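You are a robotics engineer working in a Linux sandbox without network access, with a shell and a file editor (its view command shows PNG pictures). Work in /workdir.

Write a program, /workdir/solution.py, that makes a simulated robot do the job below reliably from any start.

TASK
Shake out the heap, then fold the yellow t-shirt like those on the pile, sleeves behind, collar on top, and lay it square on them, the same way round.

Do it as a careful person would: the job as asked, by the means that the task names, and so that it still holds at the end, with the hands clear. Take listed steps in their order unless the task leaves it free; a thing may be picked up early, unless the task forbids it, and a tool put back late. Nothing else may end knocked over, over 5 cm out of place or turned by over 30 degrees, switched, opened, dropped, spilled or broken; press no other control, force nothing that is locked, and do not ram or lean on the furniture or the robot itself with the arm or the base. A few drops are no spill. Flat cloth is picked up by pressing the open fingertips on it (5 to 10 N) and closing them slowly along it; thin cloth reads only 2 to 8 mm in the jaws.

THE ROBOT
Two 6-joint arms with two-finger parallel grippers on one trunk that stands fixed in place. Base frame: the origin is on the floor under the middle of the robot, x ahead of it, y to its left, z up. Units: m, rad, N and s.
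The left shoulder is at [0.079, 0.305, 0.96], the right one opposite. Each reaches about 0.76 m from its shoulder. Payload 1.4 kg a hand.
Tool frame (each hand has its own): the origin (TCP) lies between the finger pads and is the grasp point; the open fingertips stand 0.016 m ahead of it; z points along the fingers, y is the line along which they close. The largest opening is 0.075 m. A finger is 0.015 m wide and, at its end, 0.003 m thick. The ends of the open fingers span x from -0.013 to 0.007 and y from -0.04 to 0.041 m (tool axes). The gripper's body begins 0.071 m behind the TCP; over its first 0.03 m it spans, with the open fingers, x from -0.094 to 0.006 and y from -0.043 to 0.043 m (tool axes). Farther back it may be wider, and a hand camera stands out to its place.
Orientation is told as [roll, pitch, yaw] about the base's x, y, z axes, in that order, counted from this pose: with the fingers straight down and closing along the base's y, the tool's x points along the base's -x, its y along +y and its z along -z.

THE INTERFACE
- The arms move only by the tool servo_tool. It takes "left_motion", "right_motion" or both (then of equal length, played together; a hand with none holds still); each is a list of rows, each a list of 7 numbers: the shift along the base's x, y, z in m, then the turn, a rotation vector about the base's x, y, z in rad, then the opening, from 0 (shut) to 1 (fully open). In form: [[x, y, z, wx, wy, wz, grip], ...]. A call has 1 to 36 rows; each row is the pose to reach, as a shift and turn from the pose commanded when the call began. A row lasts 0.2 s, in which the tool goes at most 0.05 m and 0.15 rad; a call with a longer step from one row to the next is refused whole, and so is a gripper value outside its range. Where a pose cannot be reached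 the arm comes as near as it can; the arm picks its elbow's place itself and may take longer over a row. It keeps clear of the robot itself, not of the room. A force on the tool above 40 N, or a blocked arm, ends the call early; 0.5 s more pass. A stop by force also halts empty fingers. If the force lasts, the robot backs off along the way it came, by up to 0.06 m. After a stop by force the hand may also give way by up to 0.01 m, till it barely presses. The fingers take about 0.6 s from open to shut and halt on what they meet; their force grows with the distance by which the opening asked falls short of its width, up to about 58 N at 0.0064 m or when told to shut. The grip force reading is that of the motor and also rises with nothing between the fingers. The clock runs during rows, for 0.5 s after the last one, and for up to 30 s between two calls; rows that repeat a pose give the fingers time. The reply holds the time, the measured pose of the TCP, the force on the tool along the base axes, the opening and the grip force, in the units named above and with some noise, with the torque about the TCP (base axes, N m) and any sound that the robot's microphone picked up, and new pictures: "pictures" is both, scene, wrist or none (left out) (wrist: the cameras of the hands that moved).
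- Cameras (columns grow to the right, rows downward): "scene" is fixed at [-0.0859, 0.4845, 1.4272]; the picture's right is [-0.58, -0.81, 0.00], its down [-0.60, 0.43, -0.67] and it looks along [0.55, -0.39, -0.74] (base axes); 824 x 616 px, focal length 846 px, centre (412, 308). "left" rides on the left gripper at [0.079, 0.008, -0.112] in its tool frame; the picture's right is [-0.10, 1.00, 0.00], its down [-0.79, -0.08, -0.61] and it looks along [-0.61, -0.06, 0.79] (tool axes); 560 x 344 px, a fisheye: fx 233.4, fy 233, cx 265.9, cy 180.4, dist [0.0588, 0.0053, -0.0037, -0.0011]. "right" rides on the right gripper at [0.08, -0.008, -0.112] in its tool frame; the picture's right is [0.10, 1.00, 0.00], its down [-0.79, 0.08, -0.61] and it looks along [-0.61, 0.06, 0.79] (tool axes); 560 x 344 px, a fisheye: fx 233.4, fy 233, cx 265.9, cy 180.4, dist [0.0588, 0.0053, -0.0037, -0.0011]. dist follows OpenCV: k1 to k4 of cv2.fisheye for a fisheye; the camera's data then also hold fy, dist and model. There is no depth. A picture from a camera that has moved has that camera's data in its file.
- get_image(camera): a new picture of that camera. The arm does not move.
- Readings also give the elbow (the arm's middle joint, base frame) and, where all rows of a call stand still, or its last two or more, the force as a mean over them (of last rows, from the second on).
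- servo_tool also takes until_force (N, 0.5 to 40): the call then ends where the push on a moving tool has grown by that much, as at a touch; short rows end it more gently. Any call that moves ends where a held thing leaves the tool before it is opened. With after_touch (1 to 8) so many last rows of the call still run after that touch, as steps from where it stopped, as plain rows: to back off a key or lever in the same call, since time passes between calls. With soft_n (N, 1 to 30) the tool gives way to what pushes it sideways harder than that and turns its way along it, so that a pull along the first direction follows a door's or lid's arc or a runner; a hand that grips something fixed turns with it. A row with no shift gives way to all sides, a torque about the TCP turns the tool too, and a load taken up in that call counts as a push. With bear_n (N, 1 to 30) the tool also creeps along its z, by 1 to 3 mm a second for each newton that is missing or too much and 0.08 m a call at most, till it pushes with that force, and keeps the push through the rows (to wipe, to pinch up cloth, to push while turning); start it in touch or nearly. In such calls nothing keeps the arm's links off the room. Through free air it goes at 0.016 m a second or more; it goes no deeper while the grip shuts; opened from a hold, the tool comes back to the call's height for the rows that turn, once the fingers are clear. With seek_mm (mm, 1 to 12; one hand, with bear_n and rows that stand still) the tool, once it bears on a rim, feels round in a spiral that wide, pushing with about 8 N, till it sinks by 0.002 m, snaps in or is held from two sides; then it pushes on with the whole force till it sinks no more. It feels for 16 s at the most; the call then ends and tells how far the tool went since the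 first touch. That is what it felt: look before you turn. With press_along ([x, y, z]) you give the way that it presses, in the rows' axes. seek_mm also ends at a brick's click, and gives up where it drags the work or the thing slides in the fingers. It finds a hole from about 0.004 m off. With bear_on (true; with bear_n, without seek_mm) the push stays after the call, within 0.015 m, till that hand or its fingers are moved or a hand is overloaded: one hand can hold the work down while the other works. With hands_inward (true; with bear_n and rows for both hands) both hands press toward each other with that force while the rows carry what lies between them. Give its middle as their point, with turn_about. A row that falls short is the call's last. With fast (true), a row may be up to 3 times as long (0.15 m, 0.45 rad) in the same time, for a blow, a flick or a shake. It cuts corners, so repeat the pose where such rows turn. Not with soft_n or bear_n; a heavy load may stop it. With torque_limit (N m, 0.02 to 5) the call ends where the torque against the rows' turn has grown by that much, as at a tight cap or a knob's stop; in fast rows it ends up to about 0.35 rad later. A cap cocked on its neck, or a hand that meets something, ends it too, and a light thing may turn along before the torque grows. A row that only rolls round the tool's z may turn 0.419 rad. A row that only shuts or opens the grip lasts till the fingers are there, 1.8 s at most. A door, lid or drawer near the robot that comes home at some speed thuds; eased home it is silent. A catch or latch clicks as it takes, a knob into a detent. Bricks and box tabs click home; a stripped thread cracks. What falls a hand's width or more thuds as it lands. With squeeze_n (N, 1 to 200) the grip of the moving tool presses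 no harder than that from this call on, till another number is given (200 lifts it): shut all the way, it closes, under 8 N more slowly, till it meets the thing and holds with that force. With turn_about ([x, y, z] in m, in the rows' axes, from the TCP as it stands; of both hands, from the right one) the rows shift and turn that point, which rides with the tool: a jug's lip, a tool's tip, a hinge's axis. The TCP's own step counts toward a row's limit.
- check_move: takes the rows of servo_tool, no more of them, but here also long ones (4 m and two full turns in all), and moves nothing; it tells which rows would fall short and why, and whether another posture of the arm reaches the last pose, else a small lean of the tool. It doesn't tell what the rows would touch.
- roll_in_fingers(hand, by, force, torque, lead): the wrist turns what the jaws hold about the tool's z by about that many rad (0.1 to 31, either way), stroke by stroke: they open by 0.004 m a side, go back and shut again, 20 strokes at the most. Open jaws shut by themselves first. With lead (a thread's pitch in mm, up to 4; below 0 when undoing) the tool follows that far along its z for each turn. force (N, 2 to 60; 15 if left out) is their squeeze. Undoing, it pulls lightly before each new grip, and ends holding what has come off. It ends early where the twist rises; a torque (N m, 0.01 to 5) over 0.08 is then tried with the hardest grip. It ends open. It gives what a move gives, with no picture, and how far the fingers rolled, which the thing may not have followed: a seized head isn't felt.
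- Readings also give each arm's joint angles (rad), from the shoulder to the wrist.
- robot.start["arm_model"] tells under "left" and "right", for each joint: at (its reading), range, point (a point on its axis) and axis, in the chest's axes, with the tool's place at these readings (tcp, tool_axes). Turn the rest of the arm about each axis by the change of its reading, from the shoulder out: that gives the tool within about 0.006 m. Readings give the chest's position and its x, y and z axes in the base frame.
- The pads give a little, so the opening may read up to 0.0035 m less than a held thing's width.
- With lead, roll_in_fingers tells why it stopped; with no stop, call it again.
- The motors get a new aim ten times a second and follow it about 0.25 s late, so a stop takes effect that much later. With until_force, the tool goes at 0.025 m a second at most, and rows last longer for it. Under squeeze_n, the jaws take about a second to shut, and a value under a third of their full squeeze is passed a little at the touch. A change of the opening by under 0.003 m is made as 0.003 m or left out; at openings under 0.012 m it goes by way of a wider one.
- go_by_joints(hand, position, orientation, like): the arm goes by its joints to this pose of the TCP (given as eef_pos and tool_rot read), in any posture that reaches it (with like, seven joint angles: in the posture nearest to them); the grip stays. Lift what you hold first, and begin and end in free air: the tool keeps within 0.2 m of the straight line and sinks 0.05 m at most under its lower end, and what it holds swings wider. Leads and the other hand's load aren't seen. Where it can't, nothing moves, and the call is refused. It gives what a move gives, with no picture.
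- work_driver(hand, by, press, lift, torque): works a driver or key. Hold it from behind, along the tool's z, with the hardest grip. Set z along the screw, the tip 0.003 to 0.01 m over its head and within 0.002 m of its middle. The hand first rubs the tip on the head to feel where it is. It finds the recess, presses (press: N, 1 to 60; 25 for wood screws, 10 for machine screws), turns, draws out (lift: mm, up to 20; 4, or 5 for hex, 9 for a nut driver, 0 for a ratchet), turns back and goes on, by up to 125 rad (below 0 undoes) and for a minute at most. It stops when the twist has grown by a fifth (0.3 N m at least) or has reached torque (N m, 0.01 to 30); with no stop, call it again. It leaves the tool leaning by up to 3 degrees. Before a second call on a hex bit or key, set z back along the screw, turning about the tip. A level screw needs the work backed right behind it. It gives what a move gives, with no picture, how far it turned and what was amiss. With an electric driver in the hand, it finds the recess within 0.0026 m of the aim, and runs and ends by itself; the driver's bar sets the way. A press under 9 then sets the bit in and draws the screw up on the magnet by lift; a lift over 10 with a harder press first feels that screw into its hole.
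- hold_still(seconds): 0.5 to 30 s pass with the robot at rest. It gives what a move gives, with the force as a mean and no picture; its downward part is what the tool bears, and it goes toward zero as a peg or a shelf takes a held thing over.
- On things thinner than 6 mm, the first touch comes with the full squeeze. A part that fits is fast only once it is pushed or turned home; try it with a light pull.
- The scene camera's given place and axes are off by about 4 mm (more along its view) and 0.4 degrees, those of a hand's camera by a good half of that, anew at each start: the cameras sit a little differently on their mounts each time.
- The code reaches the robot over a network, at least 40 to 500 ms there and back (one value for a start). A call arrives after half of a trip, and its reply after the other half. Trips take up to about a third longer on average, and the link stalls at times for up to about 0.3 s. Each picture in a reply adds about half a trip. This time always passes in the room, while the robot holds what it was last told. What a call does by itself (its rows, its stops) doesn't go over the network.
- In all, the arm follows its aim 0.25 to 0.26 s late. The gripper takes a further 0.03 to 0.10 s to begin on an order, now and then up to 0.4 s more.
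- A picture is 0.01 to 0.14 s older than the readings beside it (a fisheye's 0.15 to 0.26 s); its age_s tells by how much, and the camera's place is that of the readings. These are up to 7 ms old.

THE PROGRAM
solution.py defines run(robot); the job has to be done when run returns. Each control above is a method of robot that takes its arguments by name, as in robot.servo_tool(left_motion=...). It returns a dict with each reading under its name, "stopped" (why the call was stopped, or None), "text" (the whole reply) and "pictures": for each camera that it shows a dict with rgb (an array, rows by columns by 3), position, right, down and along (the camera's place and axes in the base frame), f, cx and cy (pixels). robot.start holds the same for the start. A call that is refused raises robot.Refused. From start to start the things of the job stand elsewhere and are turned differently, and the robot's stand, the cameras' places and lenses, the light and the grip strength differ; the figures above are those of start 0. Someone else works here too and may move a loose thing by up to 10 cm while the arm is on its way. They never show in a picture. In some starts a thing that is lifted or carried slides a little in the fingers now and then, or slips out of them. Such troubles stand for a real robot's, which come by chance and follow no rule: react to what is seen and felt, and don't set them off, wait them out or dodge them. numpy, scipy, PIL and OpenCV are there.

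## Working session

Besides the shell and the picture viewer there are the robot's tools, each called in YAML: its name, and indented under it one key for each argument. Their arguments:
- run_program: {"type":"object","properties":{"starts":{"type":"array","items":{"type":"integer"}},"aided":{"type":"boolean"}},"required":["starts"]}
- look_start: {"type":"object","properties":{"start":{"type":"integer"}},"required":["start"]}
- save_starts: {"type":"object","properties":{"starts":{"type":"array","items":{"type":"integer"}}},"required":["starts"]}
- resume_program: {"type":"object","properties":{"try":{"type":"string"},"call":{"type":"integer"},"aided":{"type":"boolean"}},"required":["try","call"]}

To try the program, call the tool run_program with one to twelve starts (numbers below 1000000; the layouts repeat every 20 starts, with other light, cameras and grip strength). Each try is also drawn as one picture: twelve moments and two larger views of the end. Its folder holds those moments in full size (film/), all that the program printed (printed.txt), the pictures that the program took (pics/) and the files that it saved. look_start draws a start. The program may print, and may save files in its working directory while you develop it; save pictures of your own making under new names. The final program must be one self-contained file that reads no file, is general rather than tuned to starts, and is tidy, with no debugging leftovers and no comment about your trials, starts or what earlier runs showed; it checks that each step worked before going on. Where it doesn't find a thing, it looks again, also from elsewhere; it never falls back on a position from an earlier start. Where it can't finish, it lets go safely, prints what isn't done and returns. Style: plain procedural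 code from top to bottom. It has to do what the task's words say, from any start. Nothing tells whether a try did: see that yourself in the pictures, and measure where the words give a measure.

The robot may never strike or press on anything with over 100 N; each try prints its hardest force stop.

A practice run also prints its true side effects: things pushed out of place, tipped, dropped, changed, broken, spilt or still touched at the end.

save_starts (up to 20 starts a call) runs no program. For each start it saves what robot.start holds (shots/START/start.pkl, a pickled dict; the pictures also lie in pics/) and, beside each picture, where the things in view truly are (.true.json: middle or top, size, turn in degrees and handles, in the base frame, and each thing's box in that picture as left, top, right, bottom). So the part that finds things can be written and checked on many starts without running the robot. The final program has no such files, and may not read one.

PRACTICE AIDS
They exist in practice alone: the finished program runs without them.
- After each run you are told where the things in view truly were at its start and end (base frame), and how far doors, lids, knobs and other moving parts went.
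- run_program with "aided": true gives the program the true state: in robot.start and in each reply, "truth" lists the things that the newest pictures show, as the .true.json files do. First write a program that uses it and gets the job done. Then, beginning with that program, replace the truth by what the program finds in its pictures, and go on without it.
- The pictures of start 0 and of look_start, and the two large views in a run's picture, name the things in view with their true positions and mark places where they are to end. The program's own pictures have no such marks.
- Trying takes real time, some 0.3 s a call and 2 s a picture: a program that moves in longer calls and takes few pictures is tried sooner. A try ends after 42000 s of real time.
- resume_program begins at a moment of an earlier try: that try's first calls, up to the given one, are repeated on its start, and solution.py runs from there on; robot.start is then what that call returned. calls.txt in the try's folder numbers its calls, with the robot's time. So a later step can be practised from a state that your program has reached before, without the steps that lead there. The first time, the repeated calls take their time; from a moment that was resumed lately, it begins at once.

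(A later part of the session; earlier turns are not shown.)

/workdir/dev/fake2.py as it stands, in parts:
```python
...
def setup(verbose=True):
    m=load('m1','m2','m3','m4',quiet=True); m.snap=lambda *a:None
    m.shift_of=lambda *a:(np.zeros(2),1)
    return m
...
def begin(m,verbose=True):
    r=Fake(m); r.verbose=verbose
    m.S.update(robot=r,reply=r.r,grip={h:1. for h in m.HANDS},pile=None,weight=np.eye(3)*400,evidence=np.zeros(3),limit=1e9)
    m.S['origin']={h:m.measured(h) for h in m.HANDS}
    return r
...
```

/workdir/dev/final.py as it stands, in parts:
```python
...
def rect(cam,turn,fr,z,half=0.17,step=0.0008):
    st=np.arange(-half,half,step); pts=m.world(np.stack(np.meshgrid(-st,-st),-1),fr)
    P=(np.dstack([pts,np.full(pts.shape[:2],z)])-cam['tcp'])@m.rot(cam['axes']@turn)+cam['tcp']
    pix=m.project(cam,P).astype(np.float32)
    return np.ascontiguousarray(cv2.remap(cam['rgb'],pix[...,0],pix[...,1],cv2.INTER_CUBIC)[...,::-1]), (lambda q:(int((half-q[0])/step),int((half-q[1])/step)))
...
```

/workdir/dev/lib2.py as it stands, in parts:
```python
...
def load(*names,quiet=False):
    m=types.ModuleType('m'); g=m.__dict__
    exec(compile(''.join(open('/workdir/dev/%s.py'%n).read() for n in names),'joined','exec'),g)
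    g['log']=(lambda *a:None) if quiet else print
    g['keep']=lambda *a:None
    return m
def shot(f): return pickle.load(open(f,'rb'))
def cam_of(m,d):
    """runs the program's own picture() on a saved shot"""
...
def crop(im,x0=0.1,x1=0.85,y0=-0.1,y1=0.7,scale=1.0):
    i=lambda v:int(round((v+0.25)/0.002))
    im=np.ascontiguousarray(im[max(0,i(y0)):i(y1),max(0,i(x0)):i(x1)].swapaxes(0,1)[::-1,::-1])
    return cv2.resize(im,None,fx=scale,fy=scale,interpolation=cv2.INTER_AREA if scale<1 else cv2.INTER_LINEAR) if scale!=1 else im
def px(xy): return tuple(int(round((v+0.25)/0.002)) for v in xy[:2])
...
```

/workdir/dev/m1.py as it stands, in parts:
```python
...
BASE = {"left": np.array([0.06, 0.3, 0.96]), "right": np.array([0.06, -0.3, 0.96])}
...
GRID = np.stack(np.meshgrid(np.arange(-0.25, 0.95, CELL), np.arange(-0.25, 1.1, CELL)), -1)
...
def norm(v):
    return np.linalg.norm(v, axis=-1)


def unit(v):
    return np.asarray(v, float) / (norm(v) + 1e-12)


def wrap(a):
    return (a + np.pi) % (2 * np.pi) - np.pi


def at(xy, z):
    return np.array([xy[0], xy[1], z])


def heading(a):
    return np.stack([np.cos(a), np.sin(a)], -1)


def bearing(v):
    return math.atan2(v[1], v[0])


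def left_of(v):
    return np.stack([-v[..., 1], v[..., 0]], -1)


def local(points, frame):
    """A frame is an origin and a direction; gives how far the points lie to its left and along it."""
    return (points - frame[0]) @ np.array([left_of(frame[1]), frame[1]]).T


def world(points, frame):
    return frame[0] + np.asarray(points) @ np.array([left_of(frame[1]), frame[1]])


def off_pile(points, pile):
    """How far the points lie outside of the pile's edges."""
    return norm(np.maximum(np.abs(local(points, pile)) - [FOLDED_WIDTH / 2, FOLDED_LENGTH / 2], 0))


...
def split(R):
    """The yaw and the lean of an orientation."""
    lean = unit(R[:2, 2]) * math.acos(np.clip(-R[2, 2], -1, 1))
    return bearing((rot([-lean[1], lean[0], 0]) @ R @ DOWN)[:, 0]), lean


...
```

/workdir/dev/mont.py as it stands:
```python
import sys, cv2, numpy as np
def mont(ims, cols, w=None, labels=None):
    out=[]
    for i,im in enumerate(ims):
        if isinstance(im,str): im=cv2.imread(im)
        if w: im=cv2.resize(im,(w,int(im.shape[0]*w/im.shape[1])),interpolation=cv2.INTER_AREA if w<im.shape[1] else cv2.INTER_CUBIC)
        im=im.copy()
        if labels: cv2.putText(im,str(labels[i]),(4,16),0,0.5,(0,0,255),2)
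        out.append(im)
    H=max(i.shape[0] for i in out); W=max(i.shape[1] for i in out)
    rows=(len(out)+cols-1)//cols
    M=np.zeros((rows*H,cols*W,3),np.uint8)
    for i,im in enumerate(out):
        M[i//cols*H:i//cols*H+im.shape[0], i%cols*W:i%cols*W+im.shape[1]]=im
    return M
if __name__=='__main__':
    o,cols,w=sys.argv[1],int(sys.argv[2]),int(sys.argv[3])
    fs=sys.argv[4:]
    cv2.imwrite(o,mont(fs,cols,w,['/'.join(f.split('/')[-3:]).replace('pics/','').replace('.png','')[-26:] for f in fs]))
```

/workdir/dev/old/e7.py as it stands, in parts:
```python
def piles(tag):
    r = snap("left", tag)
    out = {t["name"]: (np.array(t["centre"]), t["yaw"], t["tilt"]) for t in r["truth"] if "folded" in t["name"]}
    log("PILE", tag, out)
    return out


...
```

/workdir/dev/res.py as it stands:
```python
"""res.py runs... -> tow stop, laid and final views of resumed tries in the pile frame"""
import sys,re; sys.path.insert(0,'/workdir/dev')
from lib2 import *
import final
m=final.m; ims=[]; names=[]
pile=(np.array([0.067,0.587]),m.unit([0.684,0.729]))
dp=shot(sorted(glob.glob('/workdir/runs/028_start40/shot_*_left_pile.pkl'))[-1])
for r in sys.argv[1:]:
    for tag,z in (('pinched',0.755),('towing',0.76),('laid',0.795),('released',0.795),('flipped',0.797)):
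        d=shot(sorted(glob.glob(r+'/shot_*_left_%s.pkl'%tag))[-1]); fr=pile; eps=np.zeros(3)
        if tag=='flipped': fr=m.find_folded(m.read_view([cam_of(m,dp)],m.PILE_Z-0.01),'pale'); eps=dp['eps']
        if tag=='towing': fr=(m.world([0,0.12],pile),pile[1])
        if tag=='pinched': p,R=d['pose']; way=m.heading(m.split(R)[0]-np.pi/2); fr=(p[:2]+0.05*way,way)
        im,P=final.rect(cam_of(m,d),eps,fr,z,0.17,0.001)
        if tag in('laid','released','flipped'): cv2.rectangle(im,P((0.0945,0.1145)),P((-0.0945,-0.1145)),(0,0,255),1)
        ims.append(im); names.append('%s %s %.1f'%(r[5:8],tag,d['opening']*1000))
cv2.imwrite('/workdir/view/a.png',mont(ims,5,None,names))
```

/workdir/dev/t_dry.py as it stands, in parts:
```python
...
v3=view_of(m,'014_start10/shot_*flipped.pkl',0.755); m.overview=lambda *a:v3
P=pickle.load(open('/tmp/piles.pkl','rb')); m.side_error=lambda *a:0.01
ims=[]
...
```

```bash
cd /workdir; cat > dev/way.py <<'EOF'
"""way.py run -> wrist and scene views along the tow"""
import sys; sys.path.insert(0,'/workdir/dev')
from lib2 import *
import final
m=final.m; ims=[]; names=[]
r=sys.argv[1]
for f in sorted(glob.glob(r+'/shot_*_left_*.pkl')):
    d=shot(f)
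    if d['tag'] in ('pinched','way','towing','laid'):
        p,R=d['pose']; way=m.heading(m.split(R)[0]-np.pi/2)
        im,P=final.rect(cam_of(m,d),np.zeros(3),(p[:2]+0.07*way,way),0.765 if d['tag']!='laid' else 0.8,0.17,0.001); ims.append(im); names.append('%s %.1f z%.3f l%.2f'%(d['tag'],1000*d['opening'],p[2]-0.756,m.split(R)[1]@m.left_of(way)))
        g=glob.glob(r+'/shot_%03d_*_scene_*.pkl'%(int(f.split('shot_')[1][:3])+1))
        if g:
            c=shot(g[0])['cam']; q=p+m.at(0.06*way,-0.02)-c['position']; x=c['cx']+c['f']*(q@c['right'])/(q@c['along']); y=c['cy']+c['f']*(q@c['down'])/(q@c['along'])
            im=cv2.warpAffine(c['rgb'][...,::-1],np.array([[0.85,0,170-0.85*x],[0,0.85,170-0.85*y]]),(340,340))
        else: im=im*0
        ims.append(im); names.append('')
cv2.imwrite('/workdir/view/a.png',mont(ims,6,None,names))
EOF
python3 dev/res.py runs/037_start40; cp view/a.png view/b.png; python3 dev/way.py runs/037_start40; grep -v folded runs/037_start40/log.txt | grep -v scene | cut -c1-200
```

```text
SNAP 1 flipped left [[0.358, 0.153, 0.754], [0.396, 0.309, 0.742], [0.416, 0.263, 0.749], [0.414, 0.195, 0.745]] [0.34, 0.211, 0.742] 0.31 0.774
FOLDED yellow (array([0.44 , 0.216]), array([-0.993, -0.117])) score 0.80 print [-0.004 -0.025] 0.003012
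PINCH left (array([0.551, 0.229]), array([-0.993, -0.117])) (-1.4438518154494038, array([-0.063, -0.219])) r 0.478 opening 0.074
  t=303.6 (9s) left to [0.533 0.228 0.817] y-1.4 [-0.1 -0.2] err [-0.003  0.     0.002] [-0.005 -0.006  0.007] F [0.1, -0.5, 1.6] open 0.0743   
shift left [-0.004 -0.004] agree 0.98
eps [ 0.018 -0.008  0.019]
  t=305.6 (13s) left to [0.529 0.224 0.753] y-1.4 [-0.1 -0.2] err [ 0.    -0.     0.004] [-0.001  0.003 -0.002] F [-0.8, -0.6, 9.6] open 0.0743   
  t=307.1 (22s) left to [0.492 0.22  0.753] y-1.4 [-0.1 -0.2] err [0.011 0.    0.005] [ 0.005 -0.037 -0.009] F [5.2, 0.9, 9.9] open 0.0083   
SNAP 3 pinched left [[0.362, 0.155, 0.755], [0.398, 0.308, 0.742], [0.419, 0.262, 0.748], [0.419, 0.196, 0.745]] [0.346, 0.21, 0.743] 0.29 0.778
  t=309.3 (29s) left to [0.579 0.329 0.781] y-0.9 [ 0.1 -0.1] err [-0.    -0.001 -0.001] [-0.005  0.002 -0.015] F [-12.9, -0.5, 0.2] open 0.0046   
SNAP 5 way left [[0.484, 0.193, 0.754], [0.442, 0.344, 0.742], [0.484, 0.315, 0.746], [0.514, 0.258, 0.745]] [0.444, 0.234, 0.743] 0.29 0.798
  t=311.2 (29s) left to [0.603 0.455 0.78 ] y-0.5 [ 0.4 -0.1] err [-0.     0.001  0.   ] [0.004 0.005 0.003] F [4.8, 1.0, -0.4] open 0.0044   
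SNAP 7 way left [[0.587, 0.294, 0.755], [0.478, 0.405, 0.742], [0.529, 0.401, 0.746], [0.582, 0.365, 0.745]] [0.533, 0.31, 0.744] 0.28 0.798
  t=313.1 (27s) left to [0.586 0.576 0.779] y-0.1 [0.5 0.2] err [ 0.001 -0.003  0.   ] [-0.01   0.002 -0.01 ] F [-2.2, -1.2, 1.6] open 0.0044   
SNAP 9 way left [[0.638, 0.417, 0.755], [0.495, 0.476, 0.742], [0.543, 0.493, 0.746], [0.606, 0.481, 0.745]] [0.582, 0.411, 0.744] 0.28 0.799
  t=314.9 (32s) left to [0.527 0.686 0.779] y0.3 [0.5 0.3] err [0.002 0.003 0.002] [ 0.008 -0.008 -0.002] F [-0.1, 0.2, 2.2] open 0.0044   
SNAP 11 way left [[0.638, 0.563, 0.754], [0.482, 0.563, 0.742], [0.521, 0.597, 0.746], [0.584, 0.609, 0.745]] [0.587, 0.536, 0.744] 0.28 0.801
  t=316.9 (34s) left to [0.441 0.772 0.778] y0.6 [0.4 0.4] err [-0. -0. -0.] [0.001 0.004 0.007] F [-9.0, -10.3, 1.5] open 0.0044   
SNAP 13 way left [[0.585, 0.686, 0.754], [0.438, 0.635, 0.742], [0.463, 0.681, 0.746], [0.519, 0.713, 0.745]] [0.545, 0.645, 0.745] 0.28 0.797
  t=318.8 (27s) left to [0.341 0.835 0.778] y0.8 [0.3 0.5] err [-0.001  0.    -0.003] [-0.006  0.005  0.001] F [-2.1, -3.2, -1.2] open 0.0044   
SNAP 15 way left [[0.502, 0.784, 0.754], [0.372, 0.7, 0.742], [0.385, 0.75, 0.745], [0.432, 0.794, 0.745]] [0.472, 0.735, 0.745] 0.28 0.791
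  t=320.2 (24s) left to [0.271 0.849 0.779] y1.0 [0.2 0.5] err [0.003 0.002 0.002] [ 0.005 -0.009 -0.003] F [-5.1, -12.5, 1.9] open 0.0044   
SNAP 17 way left [[0.444, 0.83, 0.754], [0.332, 0.723, 0.742], [0.335, 0.774, 0.745], [0.373, 0.827, 0.745]] [0.424, 0.777, 0.745] 0.28 0.794
  t=321.9 (28s) left to [0.193 0.804 0.78 ] y1.5 [0.  0.3] err [-0.     0.001 -0.002] [ 0.    -0.004 -0.   ] F [2.6, 9.3, -2.6] open 0.0041   
SNAP 19 way left [[0.355, 0.855, 0.754], [0.3, 0.71, 0.742], [0.281, 0.757, 0.745], [0.292, 0.821, 0.745]] [0.36, 0.797, 0.744] 0.29 0.784
  t=323.7 (32s) left to [0.147 0.72  0.838] y2.1 [-0.1  0.2] err [-0.001 -0.001 -0.001] [-0.007  0.005 -0.001] F [0.9, 2.9, -1.2] open 0.0041   
SNAP 21 way left [[0.238, 0.841, 0.753], [0.271, 0.688, 0.742], [0.226, 0.716, 0.746], [0.209, 0.772, 0.749]] [0.278, 0.794, 0.744] 0.24 0.845
  t=325.6 (33s) left to [0.11  0.634 0.871] y2.4 [-0.1  0.1] err [-0. -0. -0.] [-0.009 -0.002 -0.   ] F [1.8, 4.6, -0.7] open 0.0041   
SNAP 23 towing left [[0.166, 0.763, 0.753], [0.234, 0.646, 0.742], [0.181, 0.663, 0.773], [0.157, 0.698, 0.778]] [0.216, 0.73, 0.756] 0.21 0.878
SET DOWN 0.0 0.0
  t=327.8 (46s) left to [0.022 0.534 0.825] y2.4 [-0.1  0.1] err [-0.002 -0.002  0.003] [ 0.01  -0.001  0.01 ] F [0.9, 0.9, 1.9] open 0.0041   
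SNAP 25 laid left [[0.111, 0.68, 0.796], [0.199, 0.585, 0.773], [0.117, 0.575, 0.787], [0.088, 0.609, 0.792]] [0.15, 0.641, 0.804] 0.25 0.837
  t=330.3 (42s) left to [0.008 0.51  0.947] y2.4 [-0.1  0.1] err [-0.001 -0.    -0.004] [-0.005  0.008  0.01 ] F [1.4, -0.5, -2.0] open 0.0253   
SNAP 26 released left [[0.111, 0.683, 0.794], [0.199, 0.585, 0.773], [0.118, 0.575, 0.787], [0.089, 0.61, 0.792]] [0.151, 0.642, 0.801] 0.26 0.833
  t=333.5 (7s) left to [0.076 0.66  1.251] y-2.8 [-0.   0.8] err [-0.002  0.003  0.003] [0.013 0.011 0.001] F [0.2, -4.0, -4.2] open 0.0085   
  t=333.5 (7s) right to [ 0.38 -0.23  0.98] y0.3 [0. 0.] err [-0.001 -0.001  0.   ] [-0.002 -0.001 -0.003] F [-4.3, -1.4, -1.5] open 0.0069   
SNAP 27 flipped left [[0.111, 0.683, 0.794], [0.199, 0.585, 0.773], [0.118, 0.575, 0.787], [0.089, 0.61, 0.792]] [0.151, 0.642, 0.801] 0.26 0.833
```

View /workdir/view/a.png

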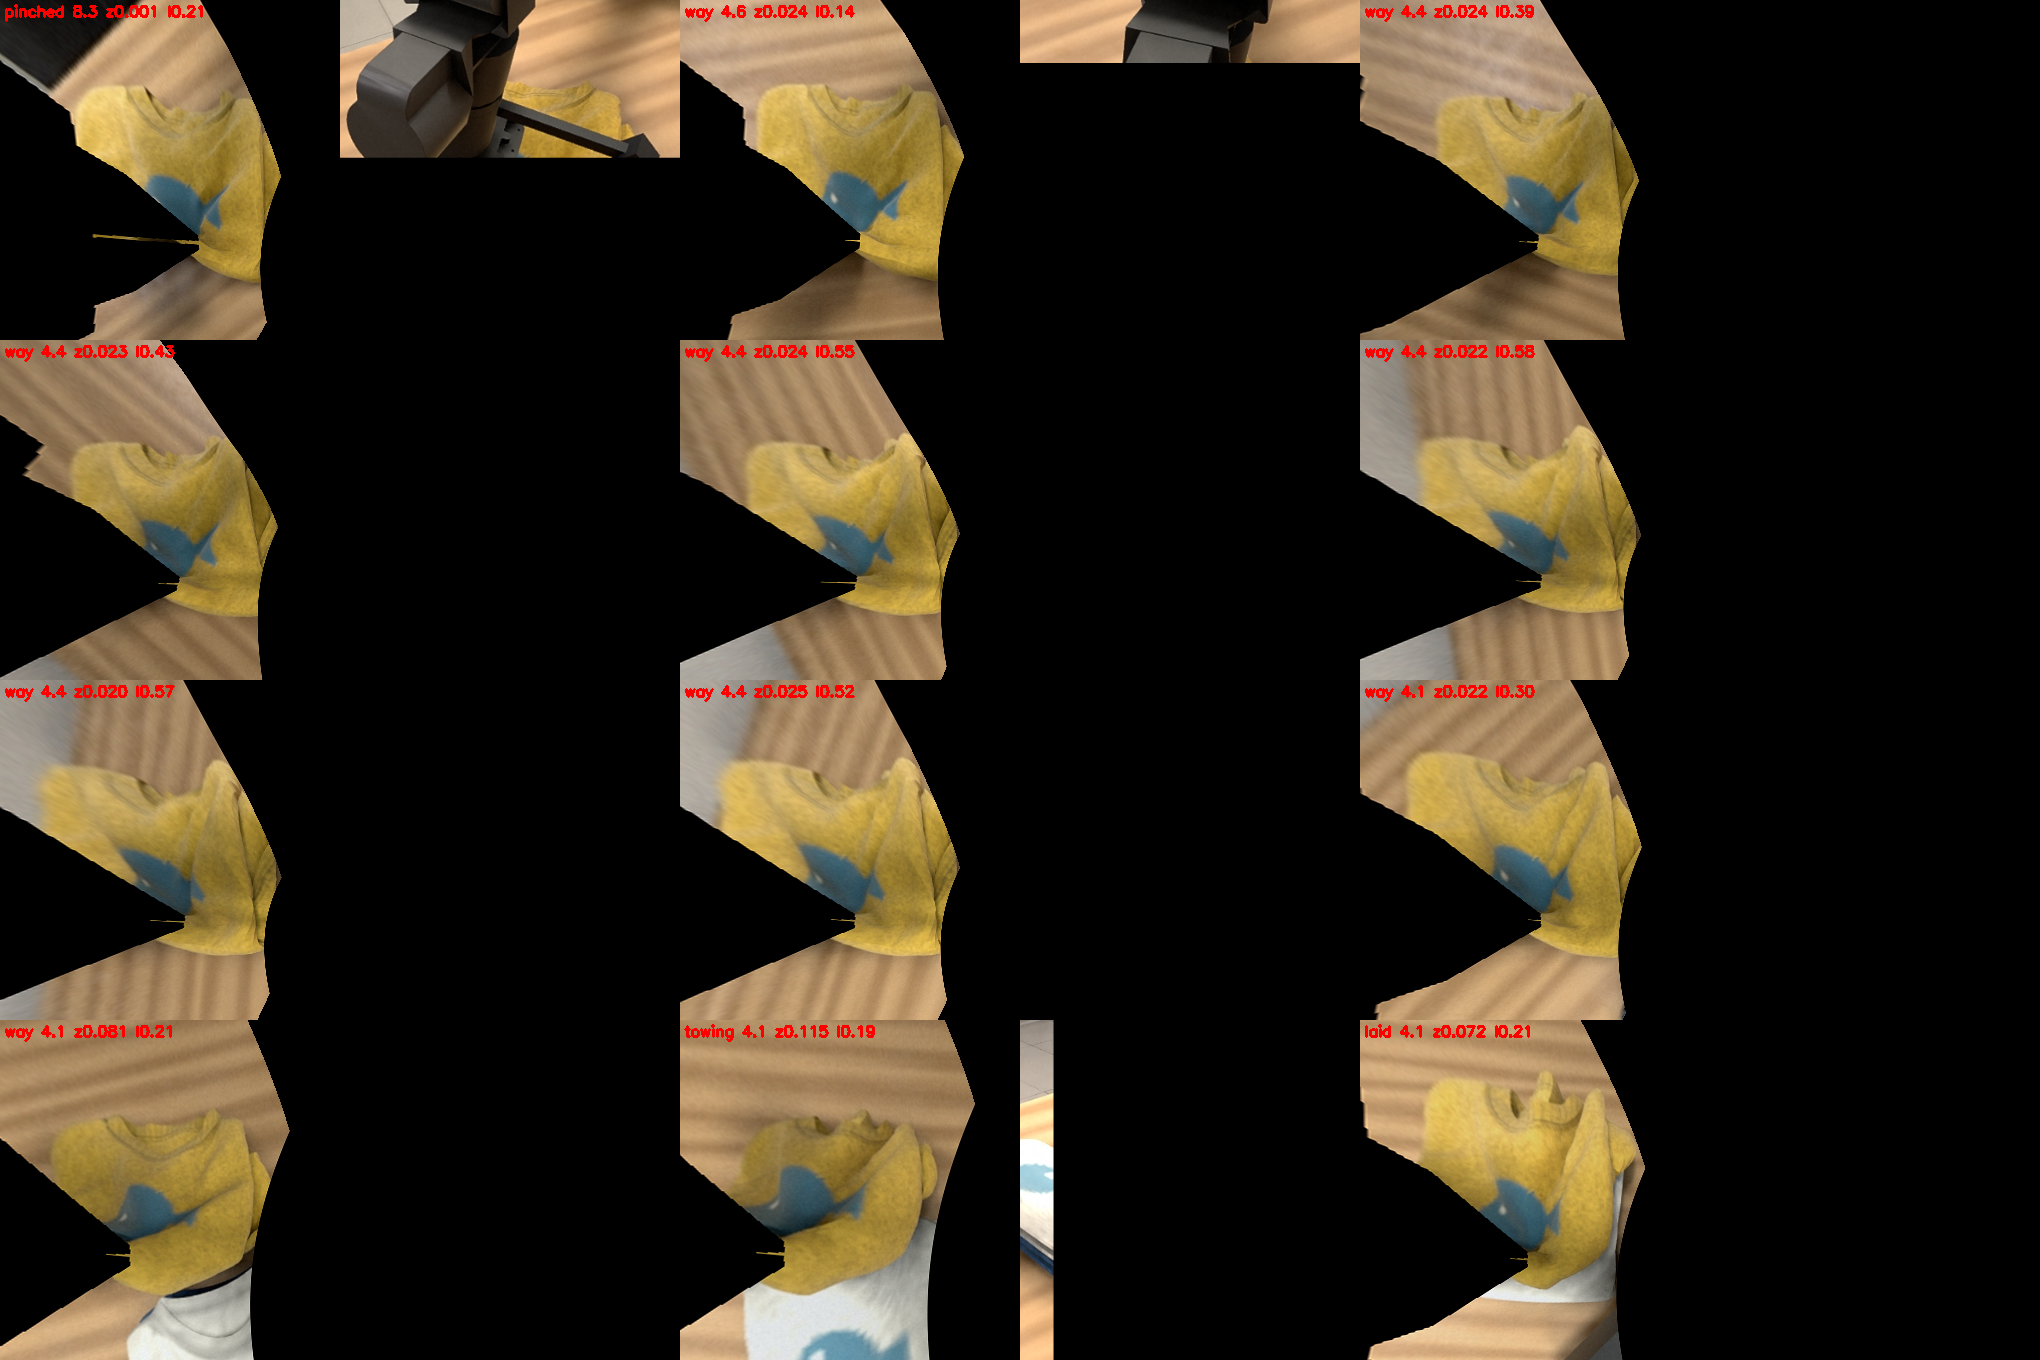

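View /workdir/view/b.png

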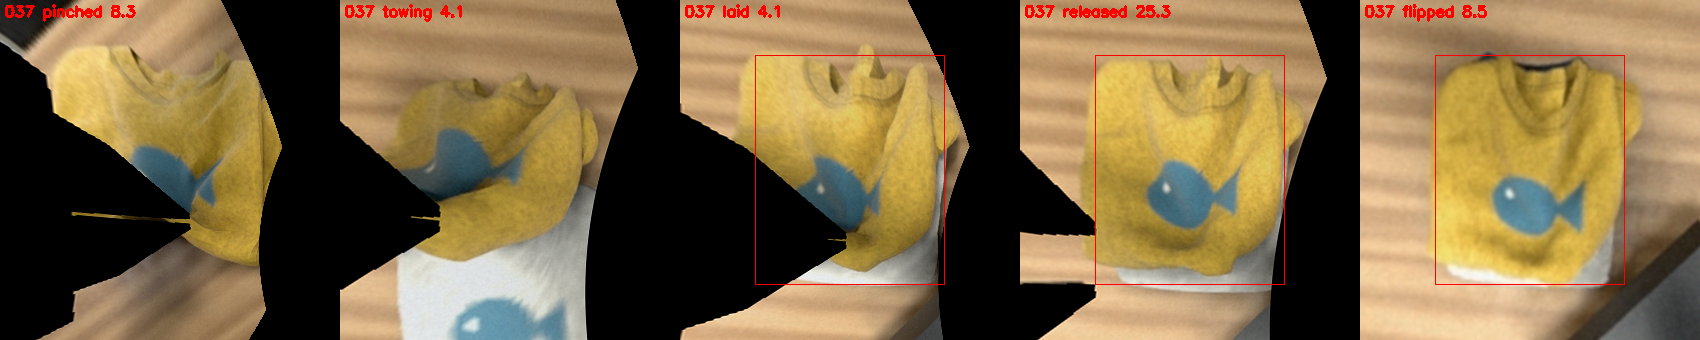

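```bash
cd /workdir; cat > /tmp/t13.py <<'EOF'
import sys,re; sys.path.insert(0,'/workdir/dev')
from fake2 import *
from scipy.optimize import least_squares
m=setup(); r=begin(m,False); globals().update({k:getattr(m,k) for k in 'bearing wrap heading left_of norm BASE off_pile math'.split()})
def tow_path(start, way, pile, gap, reach, trail=0.125):
    count = 70
    first = bearing(way)
    last = first + 2 + wrap(bearing(-pile[1]) - first - 2)
    goal = pile[0] + (0.1145 + gap) * pile[1]
    def unroll(x):
        angles = np.interp(np.linspace(0, 1, count), np.linspace(0, 1, len(x) // 2 + 1), [first, *x[len(x)//2:]])
        steps = np.repeat(x[:len(x)//2], count // (len(x)//2))
        ways = heading(angles)
        tail = start - trail * way + np.cumsum(ways * steps[:, None], 0) - way * steps[0]
        return tail + trail * ways, angles, steps
    def faults(x):
        path, angles, steps = unroll(x)
        corner = path + 0.035 * heading(angles) + 0.1 * left_of(heading(angles))
        flank = path - 0.05 * heading(angles) + 0.11 * left_of(heading(angles))
        return np.concatenate([
            200 * (path[-1] - goal), [10 * (angles[-1] - last)], 10 * steps,
            0.15 * np.diff(angles) / np.sqrt(steps[1:]),
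            40 * np.maximum(norm(path - BASE["left"][:2]) - reach, 0),
            20 * np.maximum(0.02 - off_pile(corner, pile), 0),20 * np.maximum(0.02 - off_pile(flank, pile), 0)])
    guess = [*[0.012] * 14, *np.linspace(first, last, 15)[1:]]
    return unroll(least_squares(faults, guess, bounds=([0.001] * 14 + [-np.inf] * 14, np.inf)).x)
P=pickle.load(open('/tmp/piles.pkl','rb')); ims=[]; names=[]
for gap,reach in ((0.08,.62),(0.08,.65),(0.06,.63)):
  for k in (4,0,5,8,12,13):
    t=P[k]; pile=(np.array(t['centre'][:2]),m.heading(np.radians(t['yaw']+90))); way=m.heading(-0.33)
    path,ang,steps=tow_path(np.array([0.47,0.17]),way,pile,gap,reach); out=[]
    for ell in (0.09,0.125,0.16):
        tail=path[0]-ell*way
        for q in path:
            tail=q-ell*m.unit(q-tail)
        out.append(m.wrap(m.bearing(q-tail)-m.bearing(-pile[1])))
    print(gap,reach,k,t['yaw']+90,'len %.2f'%steps.sum(),np.round(out,2),'maxcurv %.1f'%(np.diff(ang)/steps[1:]).max(),'r %.3f'%norm(path-BASE['left'][:2]).max(), m.local(path[-1],pile).round(3), '%.2f'%m.wrap(ang[-1]-m.bearing(-pile[1])))
    im=np.full((*m.GRID.shape[:2],3),255,np.uint8)
    for pts,col in ((path,(0,0,255)),(path-0.2*m.heading(ang),(0,160,0)),(path+0.035*m.heading(ang)+0.095*m.left_of(m.heading(ang)),(200,0,0)),(m.world(np.array([[1,1],[1,-1],[-1,-1],[-1,1],[1,1]])*[0.0945,0.1145],pile),(0,0,0)),(m.world([[0,-0.1],[0,0.3]],pile),(0,0,0))):
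        cv2.polylines(im,[np.int32([px(q) for q in pts])],False,col,2)
    ims.append(crop(im,-0.2,0.8,0.1,1.1,0.55)); names.append(str(k))
cv2.imwrite('/workdir/view/a.png',mont(ims,6,None,names))
for k,t in P.items(): print(k,t['centre'],t['yaw']+90,'pivot r %.3f'%norm(np.array(t['centre'][:2])+0.32*m.heading(np.radians(t['yaw']+90))-BASE['left'][:2]))
EOF
python3 /tmp/t13.py
```

```text
0.08 0.62 4 68.0 len 1.04 [ 0.38 -0.07 -0.46] maxcurv 120.0 r 0.642 [-0.001  0.19 ] -0.07
0.08 0.62 0 47.0 len 0.87 [ 0.33 -0.01 -0.32] maxcurv 25.7 r 0.620 [-0.     0.194] -0.01
0.08 0.62 5 33.0 len 0.85 [ 0.25 -0.   -0.25] maxcurv 11.6 r 0.620 [-0.     0.194] -0.00
0.08 0.62 8 18.0 len 0.76 [ 0.24 -0.   -0.24] maxcurv 10.5 r 0.619 [-0.     0.194] -0.00
0.08 0.62 12 39.0 len 0.86 [ 0.25 -0.   -0.25] maxcurv 11.9 r 0.603 [-0.     0.194] -0.00
0.08 0.62 13 37.0 len 0.89 [ 0.3  -0.02 -0.29] maxcurv 27.8 r 0.621 [-0.     0.194] -0.02
0.08 0.65 4 68.0 len 1.01 [ 0.38 -0.02 -0.38] maxcurv 48.9 r 0.652 [-0.     0.194] -0.02
0.08 0.65 0 47.0 len 0.88 [ 0.3  -0.01 -0.3 ] maxcurv 15.9 r 0.650 [-0.     0.194] -0.01
0.08 0.65 5 33.0 len 0.85 [ 0.25 -0.   -0.24] maxcurv 11.6 r 0.622 [-0.     0.194] -0.00
0.08 0.65 8 18.0 len 0.76 [ 0.24 -0.   -0.24] maxcurv 10.5 r 0.619 [-0.     0.194] -0.00
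0.08 0.65 12 39.0 len 0.86 [ 0.25 -0.   -0.25] maxcurv 11.9 r 0.603 [-0.     0.194] -0.00
0.08 0.65 13 37.0 len 0.88 [ 0.28 -0.01 -0.27] maxcurv 15.6 r 0.650 [-0.     0.194] -0.01
0.06 0.63 4 68.0 len 1.00 [ 0.36 -0.02 -0.37] maxcurv 46.9 r 0.632 [-0.     0.174] -0.02
0.06 0.63 0 47.0 len 0.87 [ 0.3  -0.01 -0.29] maxcurv 15.9 r 0.630 [-0.     0.174] -0.01
0.06 0.63 5 33.0 len 0.85 [ 0.25 -0.   -0.24] maxcurv 11.7 r 0.605 [-0.     0.174] -0.00
0.06 0.63 8 18.0 len 0.75 [ 0.24 -0.   -0.24] maxcurv 10.4 r 0.601 [-0.     0.174] -0.00
0.06 0.63 12 39.0 len 0.85 [ 0.25 -0.   -0.24] maxcurv 12.1 r 0.585 [-0.     0.174] -0.00
0.06 0.63 13 37.0 len 0.87 [ 0.28 -0.01 -0.27] maxcurv 15.8 r 0.630 [-0.     0.174] -0.01
0 [0.078, 0.584, 0.771] 47.0 pivot r 0.569
1 [0.046, 0.622, 0.771] 30.0 pivot r 0.549
2 [0.011, 0.572, 0.771] 43.0 pivot r 0.524
3 [0.0, 0.594, 0.771] 42.0 pivot r 0.538
4 [0.089, 0.601, 0.771] 68.0 pivot r 0.616
5 [-0.007, 0.622, 0.771] 33.0 pivot r 0.536
6 [0.026, 0.636, 0.771] 64.0 pivot r 0.633
7 [0.07, 0.641, 0.771] 32.0 pivot r 0.583
8 [0.069, 0.629, 0.771] 18.0 pivot r 0.530
10 [0.048, 0.572, 0.771] 50.0 pivot r 0.552
11 [0.095, 0.602, 0.771] 46.0 pivot r 0.591
12 [-0.026, 0.585, 0.771] 39.0 pivot r 0.513
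13 [0.04, 0.641, 0.771] 37.0 pivot r 0.583
14 [0.045, 0.658, 0.771] 68.0 pivot r 0.663
15 [0.031, 0.655, 0.771] 63.0 pivot r 0.651
16 [0.066, 0.591, 0.771] 50.0 pivot r 0.576
17 [0.049, 0.563, 0.771] 67.0 pivot r 0.569
18 [0.032, 0.614, 0.771] 58.0 pivot r 0.602
19 [0.042, 0.565, 0.771] 15.0 pivot r 0.454
```

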